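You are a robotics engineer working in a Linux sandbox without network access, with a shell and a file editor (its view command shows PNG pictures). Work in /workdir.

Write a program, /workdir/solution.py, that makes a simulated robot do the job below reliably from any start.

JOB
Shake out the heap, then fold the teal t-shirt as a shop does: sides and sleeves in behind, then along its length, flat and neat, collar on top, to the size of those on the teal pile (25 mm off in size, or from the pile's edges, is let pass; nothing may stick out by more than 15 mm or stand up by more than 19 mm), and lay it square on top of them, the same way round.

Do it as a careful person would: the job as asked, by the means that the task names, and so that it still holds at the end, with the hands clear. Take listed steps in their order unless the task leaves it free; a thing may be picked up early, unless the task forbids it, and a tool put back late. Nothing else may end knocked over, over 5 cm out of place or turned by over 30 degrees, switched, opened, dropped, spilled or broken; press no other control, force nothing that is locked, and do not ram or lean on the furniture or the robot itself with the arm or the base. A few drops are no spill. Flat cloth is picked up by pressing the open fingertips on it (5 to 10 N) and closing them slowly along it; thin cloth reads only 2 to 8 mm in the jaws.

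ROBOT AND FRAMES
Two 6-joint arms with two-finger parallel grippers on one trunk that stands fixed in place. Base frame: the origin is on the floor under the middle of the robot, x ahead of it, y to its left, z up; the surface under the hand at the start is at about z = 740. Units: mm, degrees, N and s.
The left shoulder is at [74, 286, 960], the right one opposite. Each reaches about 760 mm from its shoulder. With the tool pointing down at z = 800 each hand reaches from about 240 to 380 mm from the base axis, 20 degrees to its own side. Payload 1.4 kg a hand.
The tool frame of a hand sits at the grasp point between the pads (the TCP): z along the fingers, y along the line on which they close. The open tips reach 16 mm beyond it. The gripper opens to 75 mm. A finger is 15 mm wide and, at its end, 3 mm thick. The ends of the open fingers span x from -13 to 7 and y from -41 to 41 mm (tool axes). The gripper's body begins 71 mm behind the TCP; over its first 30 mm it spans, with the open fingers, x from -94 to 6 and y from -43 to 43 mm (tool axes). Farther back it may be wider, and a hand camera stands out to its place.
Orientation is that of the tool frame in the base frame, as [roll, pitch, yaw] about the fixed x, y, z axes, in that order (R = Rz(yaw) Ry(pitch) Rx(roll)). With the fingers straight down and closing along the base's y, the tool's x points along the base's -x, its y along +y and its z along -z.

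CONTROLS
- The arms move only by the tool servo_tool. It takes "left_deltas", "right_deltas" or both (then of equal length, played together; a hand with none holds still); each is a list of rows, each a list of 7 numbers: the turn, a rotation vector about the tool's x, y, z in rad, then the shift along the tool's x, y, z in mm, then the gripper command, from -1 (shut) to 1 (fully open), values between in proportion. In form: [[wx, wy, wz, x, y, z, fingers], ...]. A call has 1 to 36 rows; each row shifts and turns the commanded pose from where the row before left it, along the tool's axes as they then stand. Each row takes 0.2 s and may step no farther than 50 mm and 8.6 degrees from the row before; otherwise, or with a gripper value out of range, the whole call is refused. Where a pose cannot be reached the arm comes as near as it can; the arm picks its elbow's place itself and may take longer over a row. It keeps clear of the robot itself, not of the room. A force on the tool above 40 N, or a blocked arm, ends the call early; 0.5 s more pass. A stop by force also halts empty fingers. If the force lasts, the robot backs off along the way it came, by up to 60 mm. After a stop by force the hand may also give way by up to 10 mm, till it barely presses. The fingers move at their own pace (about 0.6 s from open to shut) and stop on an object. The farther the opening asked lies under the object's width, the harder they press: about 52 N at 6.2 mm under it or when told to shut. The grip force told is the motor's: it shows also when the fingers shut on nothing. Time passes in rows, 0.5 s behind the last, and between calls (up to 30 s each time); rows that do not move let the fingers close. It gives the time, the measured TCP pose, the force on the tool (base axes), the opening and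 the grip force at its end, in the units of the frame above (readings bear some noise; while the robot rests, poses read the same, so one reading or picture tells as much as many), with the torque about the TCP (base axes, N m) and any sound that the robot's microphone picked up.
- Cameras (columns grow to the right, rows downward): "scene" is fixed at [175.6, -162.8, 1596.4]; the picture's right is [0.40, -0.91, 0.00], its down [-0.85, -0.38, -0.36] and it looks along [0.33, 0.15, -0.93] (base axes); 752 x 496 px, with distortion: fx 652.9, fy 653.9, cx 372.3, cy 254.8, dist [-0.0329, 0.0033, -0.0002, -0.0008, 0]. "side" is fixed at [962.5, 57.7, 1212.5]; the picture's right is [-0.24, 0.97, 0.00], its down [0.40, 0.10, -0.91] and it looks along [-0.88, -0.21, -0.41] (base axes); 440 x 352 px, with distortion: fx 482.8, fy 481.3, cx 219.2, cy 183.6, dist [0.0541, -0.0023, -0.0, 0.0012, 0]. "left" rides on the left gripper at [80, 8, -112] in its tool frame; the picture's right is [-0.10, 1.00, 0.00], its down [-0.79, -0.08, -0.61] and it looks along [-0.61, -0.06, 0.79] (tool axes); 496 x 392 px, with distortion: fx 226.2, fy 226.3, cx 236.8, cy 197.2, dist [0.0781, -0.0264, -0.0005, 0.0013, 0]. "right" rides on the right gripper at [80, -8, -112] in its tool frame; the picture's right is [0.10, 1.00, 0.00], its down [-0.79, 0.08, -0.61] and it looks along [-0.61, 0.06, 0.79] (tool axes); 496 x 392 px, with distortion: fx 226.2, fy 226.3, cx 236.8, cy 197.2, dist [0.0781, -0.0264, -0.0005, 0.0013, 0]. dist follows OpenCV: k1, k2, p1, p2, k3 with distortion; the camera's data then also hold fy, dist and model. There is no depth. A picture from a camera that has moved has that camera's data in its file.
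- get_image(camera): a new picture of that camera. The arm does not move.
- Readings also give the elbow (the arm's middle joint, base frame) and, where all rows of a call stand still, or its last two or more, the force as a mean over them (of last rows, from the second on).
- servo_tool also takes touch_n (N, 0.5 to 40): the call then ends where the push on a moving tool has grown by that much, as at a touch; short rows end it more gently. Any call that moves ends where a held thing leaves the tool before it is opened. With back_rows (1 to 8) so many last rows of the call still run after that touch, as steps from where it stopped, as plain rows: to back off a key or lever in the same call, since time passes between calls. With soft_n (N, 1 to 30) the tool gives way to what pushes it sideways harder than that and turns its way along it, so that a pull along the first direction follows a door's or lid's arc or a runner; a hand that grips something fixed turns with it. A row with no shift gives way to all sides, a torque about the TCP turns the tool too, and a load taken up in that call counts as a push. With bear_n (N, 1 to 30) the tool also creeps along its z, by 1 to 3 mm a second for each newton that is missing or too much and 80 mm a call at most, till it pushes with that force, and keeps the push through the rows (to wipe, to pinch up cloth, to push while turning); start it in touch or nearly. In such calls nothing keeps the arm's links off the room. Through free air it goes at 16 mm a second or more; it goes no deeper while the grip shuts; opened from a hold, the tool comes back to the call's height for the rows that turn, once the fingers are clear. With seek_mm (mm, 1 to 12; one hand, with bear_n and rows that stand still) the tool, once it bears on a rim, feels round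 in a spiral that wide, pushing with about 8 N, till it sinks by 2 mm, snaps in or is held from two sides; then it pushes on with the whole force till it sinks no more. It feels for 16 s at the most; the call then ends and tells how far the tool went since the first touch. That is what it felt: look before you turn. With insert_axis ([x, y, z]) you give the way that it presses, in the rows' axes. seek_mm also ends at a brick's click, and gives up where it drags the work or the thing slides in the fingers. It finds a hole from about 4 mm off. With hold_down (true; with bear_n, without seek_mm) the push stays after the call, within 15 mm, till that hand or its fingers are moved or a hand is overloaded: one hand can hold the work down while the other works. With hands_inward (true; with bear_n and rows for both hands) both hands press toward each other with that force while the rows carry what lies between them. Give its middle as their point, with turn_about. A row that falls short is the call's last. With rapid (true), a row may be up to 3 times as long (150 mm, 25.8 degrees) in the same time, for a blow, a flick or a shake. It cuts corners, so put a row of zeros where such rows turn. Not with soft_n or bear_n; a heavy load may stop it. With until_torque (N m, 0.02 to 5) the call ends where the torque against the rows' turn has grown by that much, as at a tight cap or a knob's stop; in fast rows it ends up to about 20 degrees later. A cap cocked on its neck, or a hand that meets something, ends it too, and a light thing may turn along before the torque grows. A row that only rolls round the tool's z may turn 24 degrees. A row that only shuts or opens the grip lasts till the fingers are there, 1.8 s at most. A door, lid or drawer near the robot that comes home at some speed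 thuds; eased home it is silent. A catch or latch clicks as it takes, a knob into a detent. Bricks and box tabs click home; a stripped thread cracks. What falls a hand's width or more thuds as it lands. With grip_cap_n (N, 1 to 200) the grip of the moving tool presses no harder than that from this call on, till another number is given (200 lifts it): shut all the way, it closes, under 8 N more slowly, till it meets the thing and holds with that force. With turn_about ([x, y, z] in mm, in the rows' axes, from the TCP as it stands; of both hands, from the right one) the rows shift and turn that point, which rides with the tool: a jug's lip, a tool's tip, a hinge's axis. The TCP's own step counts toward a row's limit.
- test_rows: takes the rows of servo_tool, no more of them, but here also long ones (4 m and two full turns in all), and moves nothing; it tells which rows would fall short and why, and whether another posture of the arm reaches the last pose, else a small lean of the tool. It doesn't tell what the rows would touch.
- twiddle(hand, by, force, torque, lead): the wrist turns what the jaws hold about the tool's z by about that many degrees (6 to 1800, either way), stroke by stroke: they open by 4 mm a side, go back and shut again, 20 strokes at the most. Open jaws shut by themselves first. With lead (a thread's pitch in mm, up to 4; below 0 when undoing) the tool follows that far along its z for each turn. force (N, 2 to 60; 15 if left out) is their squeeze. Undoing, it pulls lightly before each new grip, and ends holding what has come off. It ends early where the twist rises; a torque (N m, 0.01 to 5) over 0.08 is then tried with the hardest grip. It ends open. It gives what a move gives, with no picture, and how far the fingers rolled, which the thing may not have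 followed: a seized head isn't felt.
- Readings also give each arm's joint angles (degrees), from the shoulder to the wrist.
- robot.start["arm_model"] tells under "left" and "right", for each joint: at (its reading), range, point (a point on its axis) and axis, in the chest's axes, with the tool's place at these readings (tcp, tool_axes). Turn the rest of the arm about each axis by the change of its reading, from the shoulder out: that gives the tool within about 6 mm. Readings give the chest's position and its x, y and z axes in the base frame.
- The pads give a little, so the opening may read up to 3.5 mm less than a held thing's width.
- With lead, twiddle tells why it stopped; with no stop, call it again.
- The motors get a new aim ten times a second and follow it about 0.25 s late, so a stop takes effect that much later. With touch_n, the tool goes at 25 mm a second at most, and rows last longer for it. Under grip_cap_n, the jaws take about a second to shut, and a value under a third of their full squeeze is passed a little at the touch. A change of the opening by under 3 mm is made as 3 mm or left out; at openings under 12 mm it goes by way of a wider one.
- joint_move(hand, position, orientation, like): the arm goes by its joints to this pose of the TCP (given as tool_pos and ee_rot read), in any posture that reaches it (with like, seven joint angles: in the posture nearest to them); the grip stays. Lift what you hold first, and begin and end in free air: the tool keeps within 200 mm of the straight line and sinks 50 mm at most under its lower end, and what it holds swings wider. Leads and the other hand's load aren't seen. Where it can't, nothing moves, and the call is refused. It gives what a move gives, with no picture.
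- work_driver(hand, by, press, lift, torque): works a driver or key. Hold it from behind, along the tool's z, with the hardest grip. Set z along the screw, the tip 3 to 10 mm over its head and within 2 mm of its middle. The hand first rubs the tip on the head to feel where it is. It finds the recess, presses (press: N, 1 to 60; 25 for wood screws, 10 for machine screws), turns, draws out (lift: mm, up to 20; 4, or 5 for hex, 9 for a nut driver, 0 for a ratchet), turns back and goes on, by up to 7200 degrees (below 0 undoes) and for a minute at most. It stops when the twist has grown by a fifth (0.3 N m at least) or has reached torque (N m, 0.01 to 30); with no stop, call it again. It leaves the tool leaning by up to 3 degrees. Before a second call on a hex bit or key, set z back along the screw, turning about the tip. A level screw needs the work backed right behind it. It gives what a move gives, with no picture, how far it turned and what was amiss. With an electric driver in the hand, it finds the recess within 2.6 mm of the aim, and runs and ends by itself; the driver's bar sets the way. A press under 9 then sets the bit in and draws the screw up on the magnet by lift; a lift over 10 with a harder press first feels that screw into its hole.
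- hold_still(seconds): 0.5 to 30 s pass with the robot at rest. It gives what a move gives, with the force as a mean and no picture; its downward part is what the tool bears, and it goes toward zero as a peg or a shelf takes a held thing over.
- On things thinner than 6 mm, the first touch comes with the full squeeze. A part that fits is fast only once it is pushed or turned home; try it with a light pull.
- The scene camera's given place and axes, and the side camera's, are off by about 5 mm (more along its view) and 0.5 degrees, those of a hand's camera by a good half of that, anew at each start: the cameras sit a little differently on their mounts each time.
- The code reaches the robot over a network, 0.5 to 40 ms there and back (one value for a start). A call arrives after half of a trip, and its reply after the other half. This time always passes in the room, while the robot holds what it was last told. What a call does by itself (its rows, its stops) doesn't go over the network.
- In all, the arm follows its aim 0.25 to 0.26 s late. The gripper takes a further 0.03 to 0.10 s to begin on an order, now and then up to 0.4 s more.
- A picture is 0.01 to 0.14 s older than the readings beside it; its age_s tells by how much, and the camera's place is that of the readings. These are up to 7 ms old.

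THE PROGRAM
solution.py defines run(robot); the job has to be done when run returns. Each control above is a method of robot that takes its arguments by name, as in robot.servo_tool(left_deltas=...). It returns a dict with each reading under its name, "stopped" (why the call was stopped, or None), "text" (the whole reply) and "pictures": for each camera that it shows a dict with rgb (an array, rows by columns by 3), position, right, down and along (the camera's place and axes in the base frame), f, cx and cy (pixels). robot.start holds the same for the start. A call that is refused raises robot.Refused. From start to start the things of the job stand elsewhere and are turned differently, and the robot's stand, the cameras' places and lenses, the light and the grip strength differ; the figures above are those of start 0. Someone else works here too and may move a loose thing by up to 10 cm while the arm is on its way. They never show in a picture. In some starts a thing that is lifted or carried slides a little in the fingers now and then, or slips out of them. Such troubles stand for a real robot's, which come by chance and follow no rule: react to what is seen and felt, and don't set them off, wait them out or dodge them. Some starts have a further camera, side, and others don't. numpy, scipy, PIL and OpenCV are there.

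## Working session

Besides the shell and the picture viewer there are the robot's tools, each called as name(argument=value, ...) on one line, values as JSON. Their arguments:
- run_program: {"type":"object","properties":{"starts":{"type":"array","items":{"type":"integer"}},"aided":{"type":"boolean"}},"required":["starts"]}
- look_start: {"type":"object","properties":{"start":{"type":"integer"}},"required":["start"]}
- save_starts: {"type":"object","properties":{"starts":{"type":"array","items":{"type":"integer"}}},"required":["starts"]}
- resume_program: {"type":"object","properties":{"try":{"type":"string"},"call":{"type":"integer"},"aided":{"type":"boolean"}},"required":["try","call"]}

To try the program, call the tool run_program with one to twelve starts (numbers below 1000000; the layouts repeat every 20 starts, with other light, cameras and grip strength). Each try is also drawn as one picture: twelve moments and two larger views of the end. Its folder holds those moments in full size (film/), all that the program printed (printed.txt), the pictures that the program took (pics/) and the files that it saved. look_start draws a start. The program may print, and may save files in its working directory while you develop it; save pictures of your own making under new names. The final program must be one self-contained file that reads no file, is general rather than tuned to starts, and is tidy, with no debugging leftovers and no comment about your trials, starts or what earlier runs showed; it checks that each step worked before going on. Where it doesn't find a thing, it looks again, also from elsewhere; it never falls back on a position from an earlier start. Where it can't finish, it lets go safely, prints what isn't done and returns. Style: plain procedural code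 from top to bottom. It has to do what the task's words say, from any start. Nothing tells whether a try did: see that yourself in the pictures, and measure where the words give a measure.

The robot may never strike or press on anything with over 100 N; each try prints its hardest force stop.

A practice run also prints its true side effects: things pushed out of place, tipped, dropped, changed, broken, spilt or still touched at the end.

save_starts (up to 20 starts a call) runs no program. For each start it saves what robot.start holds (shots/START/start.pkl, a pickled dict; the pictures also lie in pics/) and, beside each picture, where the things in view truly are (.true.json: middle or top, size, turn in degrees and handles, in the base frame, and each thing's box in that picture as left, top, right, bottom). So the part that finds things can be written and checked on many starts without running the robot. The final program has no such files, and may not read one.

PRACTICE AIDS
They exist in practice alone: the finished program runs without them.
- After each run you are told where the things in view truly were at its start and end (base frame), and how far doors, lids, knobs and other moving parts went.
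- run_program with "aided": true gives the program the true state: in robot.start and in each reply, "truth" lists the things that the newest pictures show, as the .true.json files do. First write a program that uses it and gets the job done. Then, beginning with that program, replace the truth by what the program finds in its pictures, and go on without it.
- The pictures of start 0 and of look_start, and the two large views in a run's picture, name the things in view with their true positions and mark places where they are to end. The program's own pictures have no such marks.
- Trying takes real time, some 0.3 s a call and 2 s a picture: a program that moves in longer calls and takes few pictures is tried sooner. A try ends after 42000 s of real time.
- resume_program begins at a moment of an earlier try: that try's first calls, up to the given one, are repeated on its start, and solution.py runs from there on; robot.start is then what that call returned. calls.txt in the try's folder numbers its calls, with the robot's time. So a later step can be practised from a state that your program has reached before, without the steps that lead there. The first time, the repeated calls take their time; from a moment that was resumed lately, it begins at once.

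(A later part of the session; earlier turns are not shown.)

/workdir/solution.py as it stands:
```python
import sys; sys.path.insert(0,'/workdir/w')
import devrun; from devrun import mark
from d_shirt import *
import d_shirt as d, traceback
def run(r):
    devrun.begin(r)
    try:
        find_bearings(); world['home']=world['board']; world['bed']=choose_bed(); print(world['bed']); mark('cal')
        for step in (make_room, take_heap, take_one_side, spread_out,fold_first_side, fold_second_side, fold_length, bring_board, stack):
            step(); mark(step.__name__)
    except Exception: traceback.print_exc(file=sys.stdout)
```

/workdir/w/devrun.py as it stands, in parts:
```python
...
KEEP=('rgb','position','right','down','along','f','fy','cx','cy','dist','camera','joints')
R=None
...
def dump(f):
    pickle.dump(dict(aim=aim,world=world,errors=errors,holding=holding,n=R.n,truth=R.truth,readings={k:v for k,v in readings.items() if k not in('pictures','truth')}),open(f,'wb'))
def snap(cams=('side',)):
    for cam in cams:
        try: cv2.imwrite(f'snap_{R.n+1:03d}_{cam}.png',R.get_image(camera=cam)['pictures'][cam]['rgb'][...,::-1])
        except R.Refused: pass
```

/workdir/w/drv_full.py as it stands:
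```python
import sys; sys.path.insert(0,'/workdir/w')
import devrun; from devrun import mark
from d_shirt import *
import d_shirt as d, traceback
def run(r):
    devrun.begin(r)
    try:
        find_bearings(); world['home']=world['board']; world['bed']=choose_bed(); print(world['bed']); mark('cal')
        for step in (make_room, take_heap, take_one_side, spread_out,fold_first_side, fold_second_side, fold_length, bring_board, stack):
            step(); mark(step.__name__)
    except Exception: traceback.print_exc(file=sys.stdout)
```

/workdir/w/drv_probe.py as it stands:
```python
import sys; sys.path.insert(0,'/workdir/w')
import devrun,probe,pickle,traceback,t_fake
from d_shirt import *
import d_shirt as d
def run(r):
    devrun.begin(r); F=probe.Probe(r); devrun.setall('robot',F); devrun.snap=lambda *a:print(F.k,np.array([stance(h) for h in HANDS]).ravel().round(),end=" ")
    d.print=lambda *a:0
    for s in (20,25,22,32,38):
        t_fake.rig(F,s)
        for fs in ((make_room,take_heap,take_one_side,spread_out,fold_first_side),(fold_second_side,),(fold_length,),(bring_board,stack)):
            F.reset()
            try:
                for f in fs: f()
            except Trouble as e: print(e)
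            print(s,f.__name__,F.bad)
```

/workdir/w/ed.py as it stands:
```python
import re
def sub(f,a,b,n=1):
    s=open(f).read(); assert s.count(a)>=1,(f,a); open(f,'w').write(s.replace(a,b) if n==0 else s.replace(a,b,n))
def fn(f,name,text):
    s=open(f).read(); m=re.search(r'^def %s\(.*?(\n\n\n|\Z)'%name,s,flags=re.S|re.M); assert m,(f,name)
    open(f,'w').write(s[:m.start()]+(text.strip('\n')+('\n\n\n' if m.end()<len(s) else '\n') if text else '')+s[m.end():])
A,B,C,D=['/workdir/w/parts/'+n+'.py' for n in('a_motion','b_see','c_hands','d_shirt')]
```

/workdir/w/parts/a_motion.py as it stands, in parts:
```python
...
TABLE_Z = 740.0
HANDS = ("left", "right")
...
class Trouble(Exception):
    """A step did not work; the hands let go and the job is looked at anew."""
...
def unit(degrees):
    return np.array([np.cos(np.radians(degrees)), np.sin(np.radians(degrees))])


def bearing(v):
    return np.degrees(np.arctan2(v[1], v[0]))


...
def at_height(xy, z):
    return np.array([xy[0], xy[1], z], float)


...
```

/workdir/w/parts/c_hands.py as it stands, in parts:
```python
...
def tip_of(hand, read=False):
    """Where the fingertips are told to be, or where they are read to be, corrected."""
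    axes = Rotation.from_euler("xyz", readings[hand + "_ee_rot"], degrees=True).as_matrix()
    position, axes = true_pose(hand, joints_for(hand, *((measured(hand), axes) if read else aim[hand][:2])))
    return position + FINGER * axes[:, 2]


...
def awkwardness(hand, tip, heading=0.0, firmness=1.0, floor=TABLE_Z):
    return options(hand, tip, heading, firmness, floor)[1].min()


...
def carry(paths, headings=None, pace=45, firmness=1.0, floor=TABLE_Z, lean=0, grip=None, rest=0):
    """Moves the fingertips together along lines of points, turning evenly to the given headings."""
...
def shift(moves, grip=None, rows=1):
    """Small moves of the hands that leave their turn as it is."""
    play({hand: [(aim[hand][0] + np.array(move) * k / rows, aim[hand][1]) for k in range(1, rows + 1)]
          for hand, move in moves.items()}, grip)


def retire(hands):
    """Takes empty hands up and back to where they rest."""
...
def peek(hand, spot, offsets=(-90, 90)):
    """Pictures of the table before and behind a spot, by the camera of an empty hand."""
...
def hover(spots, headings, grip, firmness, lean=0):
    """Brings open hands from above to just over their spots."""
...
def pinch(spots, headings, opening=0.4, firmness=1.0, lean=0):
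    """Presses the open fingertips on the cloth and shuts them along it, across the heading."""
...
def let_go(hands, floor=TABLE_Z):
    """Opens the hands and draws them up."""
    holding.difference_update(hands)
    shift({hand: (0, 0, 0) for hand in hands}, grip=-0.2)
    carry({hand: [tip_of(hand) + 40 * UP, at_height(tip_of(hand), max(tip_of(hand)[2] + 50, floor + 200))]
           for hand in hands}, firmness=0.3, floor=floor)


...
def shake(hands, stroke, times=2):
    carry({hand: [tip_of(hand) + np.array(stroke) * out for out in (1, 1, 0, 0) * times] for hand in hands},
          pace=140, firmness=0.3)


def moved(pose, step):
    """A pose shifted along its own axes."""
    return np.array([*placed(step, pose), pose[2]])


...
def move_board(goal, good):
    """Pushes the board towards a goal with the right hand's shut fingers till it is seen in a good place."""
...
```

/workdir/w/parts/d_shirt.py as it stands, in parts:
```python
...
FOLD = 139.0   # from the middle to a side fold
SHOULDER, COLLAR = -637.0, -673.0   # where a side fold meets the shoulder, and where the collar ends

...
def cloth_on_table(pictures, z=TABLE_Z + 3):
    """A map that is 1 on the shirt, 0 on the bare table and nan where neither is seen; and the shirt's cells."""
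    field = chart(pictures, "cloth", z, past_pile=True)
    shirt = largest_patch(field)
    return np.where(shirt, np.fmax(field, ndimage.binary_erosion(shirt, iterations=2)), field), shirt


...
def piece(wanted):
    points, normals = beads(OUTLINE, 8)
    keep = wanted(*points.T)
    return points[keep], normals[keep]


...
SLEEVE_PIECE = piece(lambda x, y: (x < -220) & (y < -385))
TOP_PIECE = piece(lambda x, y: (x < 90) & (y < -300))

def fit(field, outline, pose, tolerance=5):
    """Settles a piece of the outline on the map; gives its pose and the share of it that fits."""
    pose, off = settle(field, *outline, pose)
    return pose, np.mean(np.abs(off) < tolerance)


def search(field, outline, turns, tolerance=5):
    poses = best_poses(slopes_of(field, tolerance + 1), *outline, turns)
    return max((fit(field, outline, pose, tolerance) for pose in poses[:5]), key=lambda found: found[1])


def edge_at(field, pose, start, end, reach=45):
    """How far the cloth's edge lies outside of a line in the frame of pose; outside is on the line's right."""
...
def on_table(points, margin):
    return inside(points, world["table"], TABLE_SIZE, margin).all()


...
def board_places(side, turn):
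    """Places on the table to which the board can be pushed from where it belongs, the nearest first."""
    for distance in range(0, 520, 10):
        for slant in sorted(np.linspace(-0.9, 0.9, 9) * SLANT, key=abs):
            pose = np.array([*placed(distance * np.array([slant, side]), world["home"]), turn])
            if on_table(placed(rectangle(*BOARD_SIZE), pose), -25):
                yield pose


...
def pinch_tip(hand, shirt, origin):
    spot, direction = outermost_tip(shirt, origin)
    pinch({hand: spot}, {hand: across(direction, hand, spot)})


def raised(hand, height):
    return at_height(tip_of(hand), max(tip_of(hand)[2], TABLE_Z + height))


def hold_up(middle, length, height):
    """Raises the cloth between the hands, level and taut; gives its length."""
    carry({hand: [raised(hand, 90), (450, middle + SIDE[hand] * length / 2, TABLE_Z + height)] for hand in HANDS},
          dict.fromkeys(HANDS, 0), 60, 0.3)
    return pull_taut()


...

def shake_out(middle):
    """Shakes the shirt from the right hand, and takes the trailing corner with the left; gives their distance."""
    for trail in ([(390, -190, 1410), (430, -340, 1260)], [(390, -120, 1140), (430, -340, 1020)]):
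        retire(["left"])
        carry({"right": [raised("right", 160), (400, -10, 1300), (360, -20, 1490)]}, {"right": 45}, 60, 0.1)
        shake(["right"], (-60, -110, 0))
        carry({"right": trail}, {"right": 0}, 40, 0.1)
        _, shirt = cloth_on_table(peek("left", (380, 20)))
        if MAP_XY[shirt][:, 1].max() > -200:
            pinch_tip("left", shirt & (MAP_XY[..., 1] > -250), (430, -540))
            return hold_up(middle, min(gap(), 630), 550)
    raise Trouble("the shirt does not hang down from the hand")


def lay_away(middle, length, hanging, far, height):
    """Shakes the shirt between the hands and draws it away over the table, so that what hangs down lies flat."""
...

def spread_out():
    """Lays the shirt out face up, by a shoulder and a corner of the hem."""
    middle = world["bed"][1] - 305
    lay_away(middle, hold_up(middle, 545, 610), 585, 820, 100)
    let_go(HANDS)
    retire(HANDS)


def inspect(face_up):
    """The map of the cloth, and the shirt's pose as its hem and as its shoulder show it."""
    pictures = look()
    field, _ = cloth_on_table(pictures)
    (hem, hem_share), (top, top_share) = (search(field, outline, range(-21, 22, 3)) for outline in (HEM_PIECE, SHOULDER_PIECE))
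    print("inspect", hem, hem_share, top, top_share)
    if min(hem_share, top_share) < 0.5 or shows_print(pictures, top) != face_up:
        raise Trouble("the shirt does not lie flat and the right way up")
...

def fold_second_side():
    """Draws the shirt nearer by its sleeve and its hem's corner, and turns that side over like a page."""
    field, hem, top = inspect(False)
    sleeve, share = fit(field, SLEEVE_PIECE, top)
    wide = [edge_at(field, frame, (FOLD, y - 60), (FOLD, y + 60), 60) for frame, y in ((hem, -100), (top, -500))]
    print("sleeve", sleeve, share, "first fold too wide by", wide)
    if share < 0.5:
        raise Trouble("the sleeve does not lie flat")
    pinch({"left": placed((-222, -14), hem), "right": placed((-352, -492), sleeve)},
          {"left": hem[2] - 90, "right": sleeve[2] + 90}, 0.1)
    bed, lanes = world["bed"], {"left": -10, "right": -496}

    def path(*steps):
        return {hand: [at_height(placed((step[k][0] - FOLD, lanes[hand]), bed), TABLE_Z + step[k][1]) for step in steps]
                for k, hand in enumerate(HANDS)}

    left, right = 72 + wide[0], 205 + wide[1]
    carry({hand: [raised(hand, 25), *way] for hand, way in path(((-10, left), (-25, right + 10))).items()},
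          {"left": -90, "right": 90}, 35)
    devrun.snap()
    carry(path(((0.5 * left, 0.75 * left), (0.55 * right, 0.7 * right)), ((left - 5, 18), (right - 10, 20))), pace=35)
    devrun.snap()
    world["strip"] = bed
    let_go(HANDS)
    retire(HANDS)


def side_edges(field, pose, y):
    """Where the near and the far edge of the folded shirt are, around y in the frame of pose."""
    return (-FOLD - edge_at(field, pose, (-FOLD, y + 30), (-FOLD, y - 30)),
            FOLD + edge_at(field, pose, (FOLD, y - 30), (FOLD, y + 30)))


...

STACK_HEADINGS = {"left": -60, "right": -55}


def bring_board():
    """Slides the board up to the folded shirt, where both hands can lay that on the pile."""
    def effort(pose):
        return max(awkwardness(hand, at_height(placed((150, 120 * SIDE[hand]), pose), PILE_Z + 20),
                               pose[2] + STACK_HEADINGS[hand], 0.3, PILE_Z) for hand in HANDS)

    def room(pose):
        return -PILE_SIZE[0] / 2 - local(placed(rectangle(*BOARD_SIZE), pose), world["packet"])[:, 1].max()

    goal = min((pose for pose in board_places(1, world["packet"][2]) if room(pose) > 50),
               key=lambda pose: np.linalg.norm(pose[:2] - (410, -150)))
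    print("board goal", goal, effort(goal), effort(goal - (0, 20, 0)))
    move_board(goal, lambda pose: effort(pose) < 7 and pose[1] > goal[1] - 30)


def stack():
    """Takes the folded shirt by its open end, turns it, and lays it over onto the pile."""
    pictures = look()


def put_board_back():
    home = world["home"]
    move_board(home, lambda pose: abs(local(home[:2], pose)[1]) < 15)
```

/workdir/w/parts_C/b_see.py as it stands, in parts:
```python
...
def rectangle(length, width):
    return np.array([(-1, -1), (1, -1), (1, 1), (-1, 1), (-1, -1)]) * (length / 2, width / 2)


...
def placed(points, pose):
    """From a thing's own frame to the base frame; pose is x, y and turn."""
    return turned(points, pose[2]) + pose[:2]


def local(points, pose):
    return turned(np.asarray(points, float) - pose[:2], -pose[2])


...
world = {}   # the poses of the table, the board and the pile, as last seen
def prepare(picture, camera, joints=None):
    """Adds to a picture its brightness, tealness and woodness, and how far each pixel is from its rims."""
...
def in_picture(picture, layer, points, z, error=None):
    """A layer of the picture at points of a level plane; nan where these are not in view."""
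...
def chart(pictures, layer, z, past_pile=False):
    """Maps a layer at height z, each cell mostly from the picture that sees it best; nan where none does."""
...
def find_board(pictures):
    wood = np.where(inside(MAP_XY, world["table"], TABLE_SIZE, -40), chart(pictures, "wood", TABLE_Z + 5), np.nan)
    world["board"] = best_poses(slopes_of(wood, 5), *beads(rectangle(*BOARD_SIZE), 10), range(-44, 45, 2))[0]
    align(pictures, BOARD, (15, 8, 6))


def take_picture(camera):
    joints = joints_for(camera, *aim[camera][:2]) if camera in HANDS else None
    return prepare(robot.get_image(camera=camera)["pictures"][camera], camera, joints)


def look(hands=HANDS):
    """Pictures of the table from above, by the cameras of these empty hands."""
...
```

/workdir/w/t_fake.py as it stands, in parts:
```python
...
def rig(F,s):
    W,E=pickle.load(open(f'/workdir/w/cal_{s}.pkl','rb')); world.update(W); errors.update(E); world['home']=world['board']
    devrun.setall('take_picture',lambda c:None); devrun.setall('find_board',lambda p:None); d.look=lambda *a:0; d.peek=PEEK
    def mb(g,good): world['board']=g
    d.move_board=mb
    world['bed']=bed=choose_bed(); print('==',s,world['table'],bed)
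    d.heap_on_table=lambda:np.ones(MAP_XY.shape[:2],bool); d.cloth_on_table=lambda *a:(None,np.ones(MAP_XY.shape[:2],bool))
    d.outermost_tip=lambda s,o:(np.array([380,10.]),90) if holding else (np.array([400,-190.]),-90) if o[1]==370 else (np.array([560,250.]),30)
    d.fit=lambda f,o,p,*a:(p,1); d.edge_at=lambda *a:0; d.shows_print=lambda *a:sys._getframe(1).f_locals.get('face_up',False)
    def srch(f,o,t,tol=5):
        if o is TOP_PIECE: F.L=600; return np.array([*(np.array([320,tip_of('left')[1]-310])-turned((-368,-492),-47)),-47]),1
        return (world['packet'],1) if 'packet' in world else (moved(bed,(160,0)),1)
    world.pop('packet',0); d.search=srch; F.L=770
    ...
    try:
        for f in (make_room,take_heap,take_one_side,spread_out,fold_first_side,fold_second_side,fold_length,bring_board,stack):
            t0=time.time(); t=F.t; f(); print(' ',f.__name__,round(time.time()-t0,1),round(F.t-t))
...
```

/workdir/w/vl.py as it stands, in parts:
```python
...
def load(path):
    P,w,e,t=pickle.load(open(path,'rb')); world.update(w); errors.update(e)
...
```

View /workdir/w/o.png

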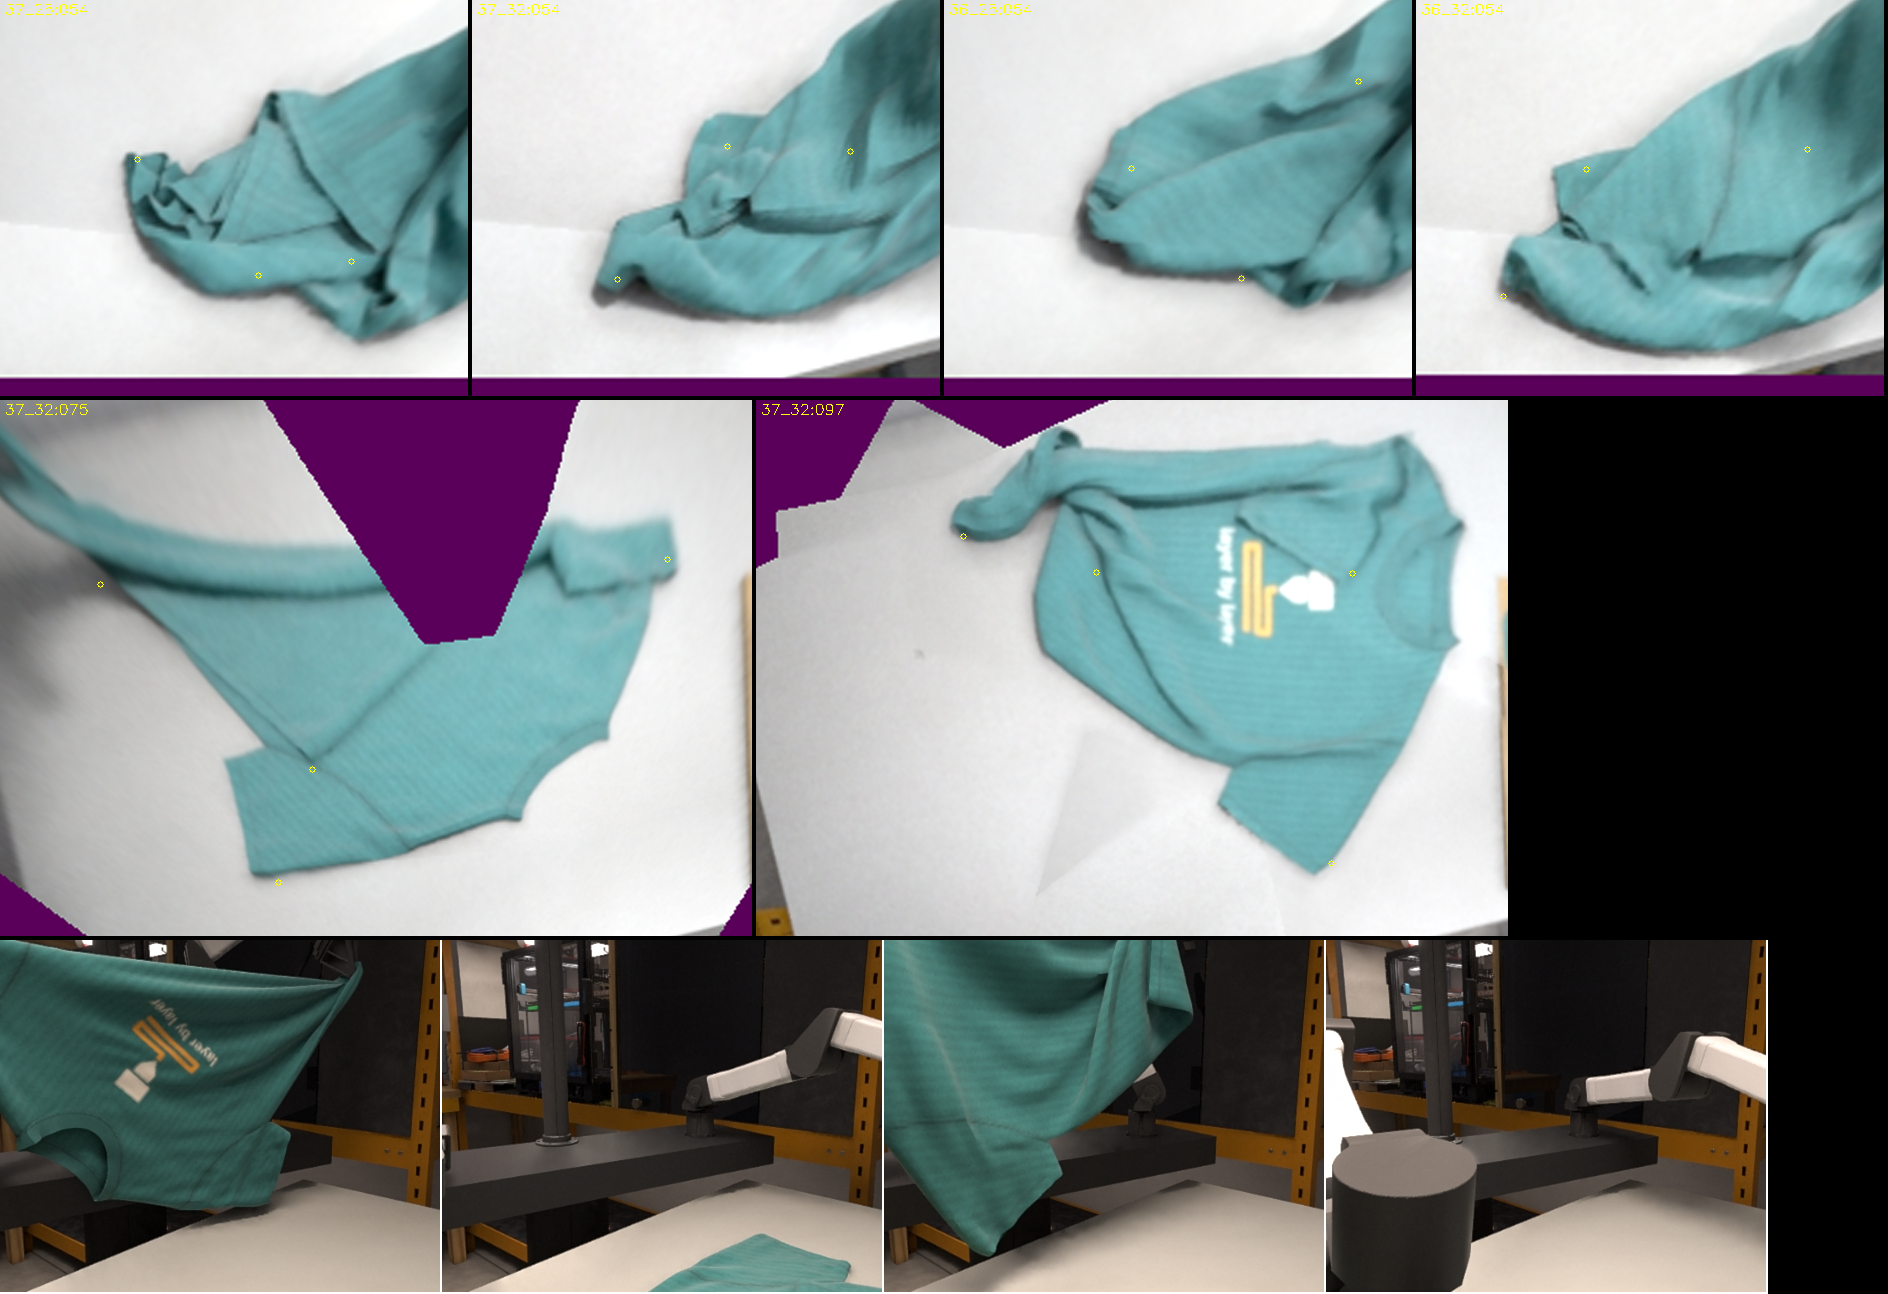

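```bash
cd /workdir; python3 - <<'E'
import sys; sys.path.insert(0,'w')
from ed import *
fn(D,'shake_out','''def shake_out(middle):
    """Shakes the shirt from the right hand, and takes the trailing corner with the left; gives their distance."""
    for z in (1440, 1180):
        retire(["left"])
        carry({"right": [raised("right", 160), (400, -10, 1300), (360, 10, 1500)]}, {"right": 45}, 60, 0.1)
        shake(["right"], (-60, -110, 0))
        carry({"right": [(380, -70, z), (410, -300, z - 15), (430, -450, z - 190)]}, {"right": -10}, 45, 0.1)
        _, shirt = cloth_on_table(peek("left", (390, -40)))
        if MAP_XY[shirt][:, 1].max() > -240:
            pinch_tip("left", shirt & (MAP_XY[..., 1] > -300), (430, -640))
            return hold_up(middle, min(gap(), 630), 550)
    raise Trouble("the shirt does not hang down from the hand")
''')
fn(D,'spread_out','''def spread_out():
    """Lays the shirt out face up, by a shoulder and a corner of the hem."""
    middle = world["bed"][1] - 305
    for _ in range(3):   # while it hangs slack, a hem that lies over the held edge can slip off
        carry({hand: [raised(hand, 90), (450, middle + SIDE[hand] * 215, TABLE_Z + 620 + 50 * SIDE[hand])] for hand in HANDS},
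              dict.fromkeys(HANDS, 0), 60, 0.3)
        shake(HANDS, (130, 0, -60), 1)
        length = hold_up(middle, 545, 610)
        print("side", length)
        if length > 575:
            break
    lay_away(middle, length, 585, 820, 100)
    let_go(HANDS)
    retire(HANDS)
''')
fn(D,'fold_second_side','''def fold_second_side():
    """Turns the near side and its sleeve over like a page, about a line that is parallel to the first fold."""
    field, hem, top = inspect(False)
    sleeve, share = fit(field, SLEEVE_PIECE, top, 8)
    far = [placed((FOLD + edge_at(field, frame, (FOLD, y - 60), (FOLD, y + 60), 60), y), frame)
           for frame, y in ((hem, -100), (top, -500))]
    strip = moved(np.array([*far[0], bearing(far[0] - far[1]) - 90]), (-FOLD, 100))
    print("sleeve", sleeve, share, "strip", strip, local(far[0], hem), local(far[1], top))
    if share < 0.5:
        raise Trouble("the sleeve does not lie flat")
    spots = {"left": placed((-225, -14), hem), "right": placed((-354, -492), sleeve)}
    pinch(spots, {"left": hem[2] - 90, "right": sleeve[2] + 95}, 0.1)
    arcs = {}
    for hand, short in (("left", 2), ("right", 15)):
        x, y = local(spots[hand], strip)
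        arcs[hand] = [at_height(placed((-FOLD + (x + FOLD + short * angle / 180) * unit(angle)[0], y + 4 * SIDE[hand]), strip),
                                TABLE_Z + 8 + angle / 15 - 0.75 * (x + FOLD) * unit(angle)[1]) for angle in range(30, 181, 30)]
    carry(arcs, {"left": strip[2] - 90, "right": strip[2] + 55}, 35)
    devrun.snap()
    let_go(HANDS)
    world["strip"] = strip


def draw_nearer():
    """Slides the shirt onto the bed under the fingertips."""
    spots = {"left": (45 - FOLD, -70), "right": (45 - FOLD, -560)}
    hover({hand: placed(spots[hand], world["strip"]) for hand in HANDS}, dict.fromkeys(HANDS, 0), 0.4, 3)
    carry({hand: [at_height(placed(spots[hand], world[pose]), TABLE_Z - 6) for pose in ("strip", "bed")] for hand in HANDS},
          pace=20, firmness=3)
    carry({hand: [at_height(tip_of(hand, read=True), TABLE_Z + z) for z in (10, 200)] for hand in HANDS})
    retire(HANDS)
''')
fn(D,'fold_length','''def find_strip(field, pose, ys):
    """The pose of the folded shirt: its middle line from its sides at two places, and along that from its neck."""
    middles = [placed((np.mean(side_edges(field, pose, y)), y), pose) for y in ys]
    pose = moved(np.array([*middles[0], bearing(middles[0] - middles[1]) - 90]), (0, -ys[0]))
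    return moved(pose, (0, -edge_at(field, pose, (-25, NECK), (25, NECK), 70)))


def fold_length():
    """Lifts the hem, which draws the shirt up to the left, and lays it over onto the shoulders."""
    field, _ = cloth_on_table(look(), TABLE_Z + 5)
    strip = find_strip(field, world["bed"], (-100, -500))
    hem = edge_at(field, strip, (120, 0), (-120, 0))
    print("strip", strip, hem, np.array([side_edges(field, strip, y) for y in range(-40, -600, -110)]).T)
    near, far = side_edges(field, strip, -40)
    lanes = {"left": far - 16, "right": near + 16}
    pinch({hand: placed((x, edge_at(field, strip, (x + 12, 0), (x - 12, 0)) - 14), strip) for hand, x in lanes.items()},
          {"left": strip[2] - 40, "right": strip[2] + 55}, 0.2, lean=40)
    lanes = {hand: lanes[hand] + 3 * SIDE[hand] for hand in HANDS}
    turning = 230 - strip[1]

    def path(*steps):
        return {hand: [at_height(placed((lanes[hand], y), strip), TABLE_Z + z) for y, z in steps] for hand in HANDS}

    carry(path((-20, 50), (turning, 320)), {"left": strip[2] - 48, "right": strip[2] + 70}, 35, lean=62)
    devrun.snap(("side", "scene", "left", "right"))
    carry(path((turning - 160, 245), (turning - 280, 120), (turning - 325, 35)),
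          {"left": strip[2] - 35, "right": strip[2] + 30}, 35, lean=40)
    devrun.snap(("side", "scene"))
    world["strip"] = moved(strip, (0, turning - 325 + 590))
    let_go(HANDS)
    retire(HANDS)
''')
sub(D,"SHOULDER, COLLAR = -637.0, -673.0   # where a side fold meets the shoulder, and where the collar ends",
"SHOULDER, NECK, COLLAR = -637.0, -652.0, -673.0   # where the shirt ends: at a side fold, in the middle, and at most")
fn(D,'bring_board','''def bring_board():
    """Slides the board up to the folded shirt, where both hands can lay that on the pile."""
    def room(pose):
        return COLLAR - local(placed(rectangle(*BOARD_SIZE), pose), world["strip"])[:, 1].max()

    def in_reach(pose):
        return 385 < pose[0] and awkwardness("left", at_height(placed((135, 115), pose), PILE_Z + 15), -55, 0.3) < 7

    pictures = look()
    find_board(pictures)
    world["strip"] = find_strip(cloth_on_table(pictures, TABLE_Z + 8)[0], world["strip"], (-380, -540))
    goal = min((pose for pose in board_places(1, world["table"][2] / 2) if room(pose) > 45),
               key=lambda pose: np.linalg.norm((pose[:2] - (420, -150)) * (2, 1)))
    print("packet", world["strip"], "board goal", goal, in_reach(goal), in_reach(goal - (0, 20, 0)))
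    move_board(goal, lambda pose: in_reach(pose) and pose[1] > goal[1] - 30)
''')
fn(D,'stack','''def stack():
    """Takes the folded shirt by its open end, turns it, and lays it over onto the pile."""
    pictures = look()
    find_board(pictures)
    field, _ = cloth_on_table(pictures, TABLE_Z + 8)
    strip = find_strip(field, world["strip"], (-380, -540))
    crease = -300 + edge_at(field, strip, (100, -300), (-100, -300))
    near, far = side_edges(field, strip, -570)
    print("packet", strip, "length", crease - COLLAR, "width", far - near)
    grip, half = -608, (far - near) / 2 - 24
    held = moved(strip, (0, grip)) - (0, 0, 90)   # x towards the collar, as in the board's frame
    pinch({hand: placed((0, SIDE[hand] * half), held) for hand in HANDS}, {"left": strip[2] + 15, "right": strip[2] + 15}, 1)
    pile = moved(world["board"], (-8, 4)) + (0, 0, 1)
    end, hanging = moved(pile, ((crease + COLLAR) / 2 - grip, 0)), crease - grip

    def path(*steps):
        return {hand: [at_height(placed((x, SIDE[hand] * (half + 4)), pose), z) for pose, x, z in steps] for hand in HANDS}

    top = PILE_Z + hanging + 40
    carry(path((held, -10, TABLE_Z + 50), (held, -150, top)), pace=35, firmness=0.3)
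    devrun.snap(("side", "scene"))
    turning = [(pose, 0, top) for pose in np.linspace(moved(held, (-150, 0)), moved(end, (-hanging, 0)), 5)[1:]]
    headings = {hand: pile[2] + STACK_HEADINGS[hand] for hand in HANDS}
    carry(path(*turning), headings, 35, 0.3)
    devrun.snap(("side", "scene"))
    carry(path((end, -hanging, top - 60), (end, -0.45 * hanging, PILE_Z + 0.6 * hanging), (end, -10, PILE_Z + 60), (end, 0, PILE_Z + 15)),
          headings, 30, 0.3)
    devrun.snap(("side", "scene"))
    let_go(HANDS)
    retire(HANDS)
''')
sub(D,'''STACK_HEADINGS = {"left": -60, "right": -55}''','''STACK_HEADINGS = {"left": -60, "right": -70}''')
sub(D,"if on_table(placed(rectangle(*BOARD_SIZE), pose), -25):","if on_table(placed(rectangle(*BOARD_SIZE), pose), -70):")
sub(C,"shift({hand: (0, 0, 0) for hand in hands}, grip=-0.2)","shift({hand: (0, 0, 0) for hand in hands}, grip=0.2)")
for f in ('w/t_fake.py','w/drv_probe.py','w/drv_full.py'):
    s=open(f).read().replace('fold_second_side','fold_second_side,draw_nearer'); open(f,'w').write(s)
E
python3 w/t_fake.py 20 25 32 38 | grep -v "^ \[\|^strip\|^insp\|^sleeve\|^lay\|^  [a-z_]* [0-9]"; cp w/drv_probe.py solution.py
```

```text
== 20 [ 554.4 -423.   -14.6] [480. 235.   0.]
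room [ 331.2 -642.5    0. ] 571.8460474143242
diagonal 769.8689090586522
side 599.5168886974275
packet [480. 495.   0.] board goal [ 434.  -410.3   -7.3] False False
packet [480. 495.   0.] length 373.0 width 278.0
t=F.t; f(); print(' ',f.__name__,round(time.time()-t0,1),round(F.t-t))
                           ~^^
  File "/workdir/w/parts/d_shirt.py", line 376, in stack
    carry(path((end, -hanging, top - 60), (end, -0.45 * hanging, PILE_Z + 0.6 * hanging), (end, -10, PILE_Z + 60), (end, 0, PILE_Z + 15)),
    ~~~~~^^^^^^^^^^^^^^^^^^^^^^^^^^^^^^^^^^^^^^^^^^^^^^^^^^^^^^^^^^^^^^^^^^^^^^^^^^^^^^^^^^^^^^^^^^^^^^^^^^^^^^^^^^^^^^^^^^^^^^^^^^^^^^^^^
          headings, 30, 0.3)
          ^^^^^^^^^^^^^^^^^^
  File "/workdir/w/parts/c_hands.py", line 80, in carry
    routes[hand] = postures(hand, tips, turning, firmness, floor, lean, first)
                   ~~~~~~~~^^^^^^^^^^^^^^^^^^^^^^^^^^^^^^^^^^^^^^^^^^^^^^^^^^^
  File "/workdir/w/parts/c_hands.py", line 58, in postures
    raise Trouble(f"the {hand} hand cannot reach {np.round(tip)}")
a_motion.Trouble: the left hand cannot reach [ 550. -299.  847.]

== 25 [ 524.2 -399.2   -9. ] [480. 265.   0.]
room [ 339.2 -611.8    0. ] 549.0483782087247
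diagonal 770.2026448630065
side 599.0251491945766
packet [480. 495.   0.] board goal [ 415.8 -403.    -4.5] False False
packet [480. 495.   0.] length 373.0 width 278.0
t=F.t; f(); print(' ',f.__name__,round(time.time()-t0,1),round(F.t-t))
                           ~^^
  File "/workdir/w/parts/d_shirt.py", line 376, in stack
    carry(path((end, -hanging, top - 60), (end, -0.45 * hanging, PILE_Z + 0.6 * hanging), (end, -10, PILE_Z + 60), (end, 0, PILE_Z + 15)),
    ~~~~~^^^^^^^^^^^^^^^^^^^^^^^^^^^^^^^^^^^^^^^^^^^^^^^^^^^^^^^^^^^^^^^^^^^^^^^^^^^^^^^^^^^^^^^^^^^^^^^^^^^^^^^^^^^^^^^^^^^^^^^^^^^^^^^^^
          headings, 30, 0.3)
          ^^^^^^^^^^^^^^^^^^
  File "/workdir/w/parts/c_hands.py", line 80, in carry
    routes[hand] = postures(hand, tips, turning, firmness, floor, lean, first)
                   ~~~~~~~~^^^^^^^^^^^^^^^^^^^^^^^^^^^^^^^^^^^^^^^^^^^^^^^^^^^
  File "/workdir/w/parts/c_hands.py", line 58, in postures
    raise Trouble(f"the {hand} hand cannot reach {np.round(tip)}")
a_motion.Trouble: the left hand cannot reach [ 537. -287.  802.]

== 32 [ 648.3 -148.8   14.1] [480. 300.   0.]
room [ 522.2 -582.5    0. ] 640.5339596697692
diagonal 766.7745619792881
side 595.4918925326054Traceback (most recent call last):
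  File "/workdir/w/t_fake.py", line 30, in <module>
    t0=time.time(); t=F.t; f(); print(' ',f.__name__,round(time.time()-t0,1),round(F.t-t))
                           ~^^
  File "/workdir/w/parts/d_shirt.py", line 345, in bring_board
    goal = min((pose for pose in board_places(1, world["table"][2] / 2) if room(pose) > 45),
               key=lambda pose: np.linalg.norm((pose[:2] - (420, -150)) * (2, 1)))
ValueError: min() iterable argument is empty
```

```bash
cd /workdir; cat > w/t8.py <<'E'
from vl import *
for s in range(20):
    S=pickle.load(open(f'/workdir/shots/{s}/start.pkl','rb')); p=prepare(S['pictures']['scene'],'scene')
    v=np.isfinite(in_picture(p,'light',MAP_XY,TABLE_Z))
    o=[]
    for x in (380,480,580):
        ys=MAP_XY[int((x-50)/2.5),:,1][v[int((x-50)/2.5)]]; o.append((ys.min(),ys.max()))
    print(s,np.array(p['position']),np.array(o).ravel(),'side' in S['pictures'])
for s in (20,21,22,24,25,27,29,32,33,34,38,39):
    W,E=pickle.load(open(f'/workdir/w/cal_{s}.pkl','rb')); print(s,E['scene'].round(2))
E
cd w; python3 t8.py
```

```text
0 [ 175.6 -162.8 1596.4] [-587.5  535.  -565.   597.5 -545.   597.5] True
1 [  66.9 -119.1 1567. ] [-570.   460.  -580.   505.  -592.5  550. ] True
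2 [ 373.3  -15.4 1703.7] [-197.5  562.5 -185.   575.  -172.5  587.5] True
3 [  59.4   38.8 1661.5] [-547.5  575.  -577.5  597.5 -607.5  597.5] True
4 [ 531.8 -114.4 1678.2] [-295.   597.5 -247.5  597.5 -202.5  597.5] True
5 [ 377.8 -133.5 1666.1] [-222.5  535.  -217.5  542.5 -212.5  547.5] True
6 [ 202.6   81.6 1717.1] [-560.   597.5 -592.5  597.5 -627.5  592.5] True
7 [ 206.1 -108.7 1609.5] [-637.5  387.5 -655.   397.5 -675.   407.5] True
8 [  89.7 -125.2 1571.7] [-517.5  585.  -505.   597.5 -495.   597.5] True
9 [ 346.3 -155.9 1665.2] [-195.   595.  -197.5  590.  -202.5  587.5] True
10 [ 215.8  105.8 1666. ] [-347.5  597.5 -347.5  597.5 -317.5  597.5] True
11 [ 102.6  -34.  1708.3] [-515.   597.5 -507.5  597.5 -502.5  597.5] True
12 [ 241.8  129.  1608.3] [-580.   427.5 -475.   532.5 -370.   477.5] True
13 [ 221.3 -196.5 1727.8] [-385.   597.5 -435.   597.5 -485.   597.5] True
14 [ 454.5   -6.3 1613. ] [-492.5  597.5 -305.   547.5  -57.5  492.5] True
15 [ 532.1 -173.2 1578.6] [-335.   597.5 -205.   577.5  -75.   460. ] True
16 [ 236.8  115.  1699.5] [-412.5  597.5 -377.5  597.5 -340.   597.5] True
17 [ 230.8   20.1 1598. ] [-790.   202.5 -697.5  295.  -605.   335. ] True
18 [ 236.6  -53.3 1651.2] [ -37.5  597.5  -85.   597.5 -135.   597.5] True
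19 [ 567.   383.6 1644.8] [-642.5  510.  -665.   415.  -497.5  320. ] True
20 [ 0.2  0.1  0.3 -0.3 -2.7  1.6]
21 [ 0.2 -0.   0.1 -0.7 -1.7  2.6]
22 [-0.2  0.5 -0.2  2.9  1.5  0.7]
24 [-0.1  0.1  0.2  0.2  0.4  0.9]
25 [ 0.2  0.2  0.2  1.  -1.2  0.2]
27 [-0.1  0.2  0.5  0.5  0.3  0.2]
29 [ 0.2  0.1  0.3  0.3 -1.3  1.5]
32 [-0.7 -0.3  0.4 -2.5  3.5  1. ]
33 [ 0.5  0.6  0.1  3.7 -2.9  1.4]
34 [ 0.1  0.3  0.2  1.4 -0.8  0.4]
38 [ 0.1 -0.   0.4 -0.5 -0.6 -5.9]
39 [ 0.1  0.  -0.2  0.9 -1.4  1.6]
```

```bash
cd /workdir; python3 - <<'E'
import sys; sys.path.insert(0,'w')
from ed import *
s=open(D).read()
a=s.index("    turning = 230 - strip[1]"); b=s.index("    let_go(HANDS)",a)
s=s[:a]+'''    turning = min(world["bed"][1] + 15, 285) - strip[1]

    def path(*steps):
        return {hand: [at_height(placed((lanes[hand], y), strip), TABLE_Z + z) for y, z in steps] for hand in HANDS}

    carry(path((-20, 50), (min(turning, -20), 200), (turning, 450)), {"left": strip[2] - 55, "right": strip[2] + 85}, 35, lean=72)
    devrun.snap(("side", "scene"))
    strip = moved(strip, (0, turning + 310))
    carry(path((-350, 330), (-460, 230)), {"left": strip[2] - 50, "right": strip[2] + 35}, 35, lean=45)
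    carry(path((-545, 110)), {"left": strip[2] - 50, "right": strip[2] + 10}, 35, lean=20)
    devrun.snap(("side", "scene"))
    pictures = [take_picture("right")]
    devrun.keep(pictures)
    neck, share = search(chart(pictures, "cloth", TABLE_Z + 3, past_pile=True), NECK_PIECE, [strip[2]])
    print("neck", neck, share, "expected", strip)
    if share > 0.6:
        strip = moved(strip, (local(placed((0, NECK), neck), strip) - (0, NECK)).clip(-70, 70) - (off_middle, 0))
    carry(path((HEM_ENDS + 10, 28)), {"left": strip[2] - 40, "right": strip[2] + 20}, 30, lean=25)
    devrun.snap(("side", "scene"))
    world["strip"] = strip
'''+s[b:]
s=s.replace('''    hem = edge_at(field, strip, (120, 0), (-120, 0))
''','''    hem = edge_at(field, strip, (120, 0), (-120, 0))
    off_middle = local(placed((0, NECK), fit(field, NECK_PIECE, strip)[0]), strip)[0]
''').replace('''print("strip", strip, hem,''','''print("strip", strip, hem, off_middle,''')
s=s.replace("TOP_PIECE = ","NECK_PIECE = piece(lambda x, y: y < -640)\nTOP_PIECE = ").replace("def fold_length():","HEM_ENDS = -600.0\n\n\ndef fold_length():")
s=s.replace('board_places(1, world["table"][2] / 2)','board_places(1, world["strip"][2])')
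open(D,'w').write(s)
open('w/devrun.py','a').write('''def keep(P):
    pickle.dump(([{k:p[k] for k in KEEP} for p in P],dict(world),dict(errors),dict(R.truth)),open(f'look_{R.n:03d}.pkl','wb')); print('PEEK',R.n); R.T()
''')
sub('w/t_fake.py',"d.look=lambda *a:0;","d.look=lambda *a:0; devrun.keep=lambda *a:0; d.chart=lambda *a,**k:0;")
sub('w/t_fake.py',"        if o is TOP_PIECE","        if o is NECK_PIECE: return bed,0\n        if o is TOP_PIECE")
sub('w/drv_probe.py',"(fold_second_side,draw_nearer,)","(fold_second_side,draw_nearer)") if "draw_nearer,)" in open('w/drv_probe.py').read() else 0
E
python3 w/t_fake.py 20 25 32 38 | grep -v "^ \[\|^strip\|^insp\|^sleeve\|^lay\|^  [a-z_]* [0-9]"; cp w/drv_probe.py solution.py
```

```text
== 20 [ 554.4 -423.   -14.6] [480. 235.   0.]
room [ 331.2 -642.5    0. ] 571.8460474143242
diagonal 769.8689090586522
side 599.5168886974275
neck [480. 235.   0.] 0 expected [480. 560.   0.]
packet [480. 560.   0.] board goal [ 409.8 -322.     0. ] True True
packet [480. 560.   0.] length 373.0 width 278.0
== 25 [ 524.2 -399.2   -9. ] [480. 265.   0.]
room [ 339.2 -611.8    0. ] 549.0483782087247
diagonal 770.2026448630065
side 599.0251491945766
neck [480. 265.   0.] 0 expected [480. 590.   0.]
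packet [480. 590.   0.] board goal [ 432.3 -294.1    0. ] True True
packet [480. 590.   0.] length 373.0 width 278.0
== 32 [ 648.3 -148.8   14.1] [480. 300.   0.]
room [ 522.2 -582.5    0. ] 640.5339596697692
diagonal 766.7745619792881
side 595.4918925326054
neck [480. 300.   0.] 0 expected [480. 595.   0.]
packet [480. 595.   0.] board goal [ 470.6 -286.5    0. ] True True
packet [480. 595.   0.] length 373.0 width 278.0
== 38 [ 637.7 -214.6   10. ] [480. 300.   0.]
room [ 493.1 -585.8    0. ] 622.3097378084285
diagonal 764.0669482779205
side 596.141855978617
neck [480. 300.   0.] 0 expected [480. 595.   0.]
packet [480. 595.   0.] board goal [ 407.9 -287.4    0. ] True True
packet [480. 595.   0.] length 373.0 width 278.0
Traceback (most recent call last):
  File "/workdir/w/t_fake.py", line 31, in <module>
    t0=time.time(); t=F.t; f(); print(' ',f.__name__,round(time.time()-t0,1),round(F.t-t))
                           ~^^
  File "/workdir/w/parts/d_shirt.py", line 388, in stack
    carry(path(*turning), headings, 35, 0.3)
    ~~~~~^^^^^^^^^^^^^^^^^^^^^^^^^^^^^^^^^^^
  File "/workdir/w/parts/c_hands.py", line 80, in carry
    routes[hand] = postures(hand, tips, turning, firmness, floor, lean, first)
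                   ~~~~~~~~^^^^^^^^^^^^^^^^^^^^^^^^^^^^^^^^^^^^^^^^^^^^^^^^^^^
  File "/workdir/w/parts/c_hands.py", line 58, in postures
    raise Trouble(f"the {hand} hand cannot reach {np.round(tip)}")
a_motion.Trouble: the right hand cannot reach [ 232. -314. 1135.]
```

run_program(starts=[25], aided=true)

```text
start 25: the program ran to its end; ended at 29 s after 471 calls; force stops 0; side effects: none; picture: runs/038_start25/film.png
truly, at the start (base frame, mm): teal t-shirt middle [487.0, -131.0, 784.0], its own corners (two of the hem, then the upper outer ends) [[493.0, -37.0, 744.0], [504.0, -144.0, 742.0], [375.0, -33.0, 752.0], [557.0, -72.0, 741.0]], the middle of its top edge [440.0, -235.0, 745.0], 12% lying open
truly, at the end (base frame, mm): teal t-shirt middle [487.0, -131.0, 784.0], its own corners (two of the hem, then the upper outer ends) [[493.0, -37.0, 744.0], [504.0, -144.0, 742.0], [375.0, -33.0, 752.0], [557.0, -72.0, 741.0]], the middle of its top edge [440.0, -235.0, 745.0], 12% lying open; folded teal t-shirt middle [339.0, -544.0, 777.0], turned -100.0 degrees; smoked cupboard door middle [-28.0, 478.0, 1228.0], turned to 0.0 degrees (shut 0.0, open 110.0); shirt board middle [346.0, -549.0, 744.0], turned -101.0 degrees
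truly, parts that move: smoked cupboard door turns from 0 (shut) to 110 (open) degrees: 0 at the start, 0 to 0 on the way, 0 at the end
```

```bash
cd /workdir; cat runs/038*/log.txt | sed 's/meet the other arm/M/g' | cut -c1-500
```

```text
#1 2r 1.6s 5R  |l 334,262,1106 e0,0,-5 F-1,0,-2 w0.0 |r 338,-300,1113 e1,0,2 F2,0,2 w0.0
== 20 [ 554.4 -423.   -14.6] [480. 235.   0.]
30 [-5. 48. -5. 69.] 31 [ 0. 48.  0. 60.] 46 [  5. 102.   5. 102.] 47 [ 0. 75.  0. 78.] 58 [ 0. 69. -5. 66.] 59 [ 0. 57.  0. 57.] 20 fold_first_side [(18, 5, ['row 5, 6 '], {"meet the robot's body"}, 8.0), (19, 4, ['row 1 '], {"meet the robot's body"}, 14.0)]
5 [-105.   -3.   45.   48.] 20 draw_nearer []
5 [-40.  72.  85.  78.] 7 [-45.  36.  15.  24.] 8 [-40.  36.  20.  24.] 20 fold_length []
5 [ 5. 63. 15. 54.] 6 [-59.  51. -44.  45.] 7 [-59.  48. -69.  12.] 20 stack [(1, 7, ['row 5, 6 '], {'M'}, 61.0), (2, 2, ['row 1 '], {'M'}, 122.0), (3, 3, ['row 1 '], {'M'}, 110.0), (4, 1, ['row 1 '], {'M'}, 117.0), (5, 14, ['row 1 '], {'M'}, 117.0)]
== 25 [ 524.2 -399.2   -9. ] [480. 265.   0.]
30 [ 0. 45. -5. 60.] 31 [ 0. 45.  0. 57.] 46 [15. 84.  0. 72.] 47 [ 0. 66.  0. 78.] 58 [ 0. 60.  0. 63.] 59 [ 0. 48.  0. 57.] 25 fold_first_side []
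5 [-90.   0.  45.  48.] 25 draw_nearer []
5 [-25.  69.  85.  84.] 7 [-50.  30.  15.  24.] 8 [-40.  30.  20.  24.] 25 fold_length []
5 [10. 57. 15. 60.] 6 [-59.  48. -44.  48.] 7 [-59.  45. -69.  12.] 25 stack [(1, 7, ['row 6 '], {'M'}, 83.0), (2, 2, ['row 1 '], {'M'}, 109.0), (3, 3, ['row 1 '], {'M'}, 105.0), (4, 1, ['row 1 '], {'M'}, 111.0), (5, 14, ['row 1 '], {'M'}, 111.0), (6, 19, ['row 2 '], {'M'}, 21.0)]
== 22 [ 549.4 -372.7   -3.8] [480. 300.   0.]
30 [  0.  51. -10.  60.] 31 [10. 51.  0. 48.] 46 [15. 75. 15. 78.] 47 [ 0. 72.  0. 66.] 58 [ 0. 60.  0. 57.] 59 [ 0. 57.  0. 54.] 22 fold_first_side []
5 [-90.  -9.  50.  42.] 22 draw_nearer []
5 [-30.  69.  85.  81.] 7 [-50.  33.  15.  24.] 8 [-40.  33.  20.  24.] 22 fold_length [(6, 9, ['row 4, 5, 6 '], {'M'}, 10.0), (7, 5, ['row 2, 3, 4, 5 '], {'M'}, 8.0)]
5 [10. 60. 15. 57.] 6 [-59.  48. -39.  42.] 7 [-59.  45. -69.  12.] 22 stack [(1, 7, ['row 6 '], {'M'}, 82.0), (3, 3, ['row 1 '], {'M'}, 105.0), (4, 1, ['row 1 '], {'M'}, 111.0), (5, 14, ['row 1 '], {'M'}, 111.0), (6, 19, ['row 1 '], {'M'}, 15.0)]
== 32 [ 648.3 -148.8   14.1] [480. 300.   0.]
30 [10. 57.  0. 57.] 31 [ 0. 48.  0. 51.] 46 [-25.  84.  10.  72.] 47 [ 0. 69.  0. 78.] 58 [ 0. 54.  0. 60.] 59 [ 0. 51.  0. 57.] 32 fold_first_side []
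5 [-90.  -0.  45.  48.] 32 draw_nearer []
5 [-55.  78.  85.  84.] 7 [-50.  30.  15.  24.] 8 [-40.  30.  20.  24.] 32 fold_length []
5 [10. 57. 15. 60.] 6 [-59.  48. -44.  48.] 7 [-59.  51. -69.  24.] 32 stack [(1, 7, ['row 6 '], {'M'}, 82.0), (3, 3, ['row 1 '], {'M'}, 104.0), (4, 1, ['row 1 '], {'M'}, 110.0), (5, 14, ['row 1 '], {'M'}, 110.0), (6, 18, ['row 1 '], {'M'}, 15.0)]
== 38 [ 637.7 -214.6   10. ] [480. 300.   0.]
30 [  5.  60. -15.  45.] 31 [ 0. 54.  0. 42.] 46 [ -5.  72. -25.  84.] 47 [ 0. 75.  0. 63.] 58 [ 0. 60.  0. 57.] 59 [ 0. 57.  0. 48.] 38 fold_first_side [(18, 5, ['row 5, 6 '], {"meet the robot's body"}, 9.0), (19, 4, ['row 1 '], {"meet the robot's body"}, 14.0)]
5 [-95.  -0.  55.  42.] 38 draw_nearer []
5 [-50.  78.  85.  81.] 7 [-45.  33.  15.  24.] 8 [-40.  33.  20.  24.] 38 fold_length [(1, 11, ['row 10, 11 '], {'M'}, 48.0), (7, 5, ['row 2 '], {'M'}, 9.0), (8, 4, ['row 1, 2 '], {'M'}, 7.0)]
5 [10. 60. 20. 57.] the right hand cannot reach [ 232. -314. 1135.]
38 stack [(1, 7, ['row 6 '], {'M'}, 83.0), (3, 3, ['row 1 '], {'M'}, 105.0), (4, 1, ['row 1 '], {'M'}, 112.0), (5, 14, ['row 1 '], {'M'}, 112.0)]
```

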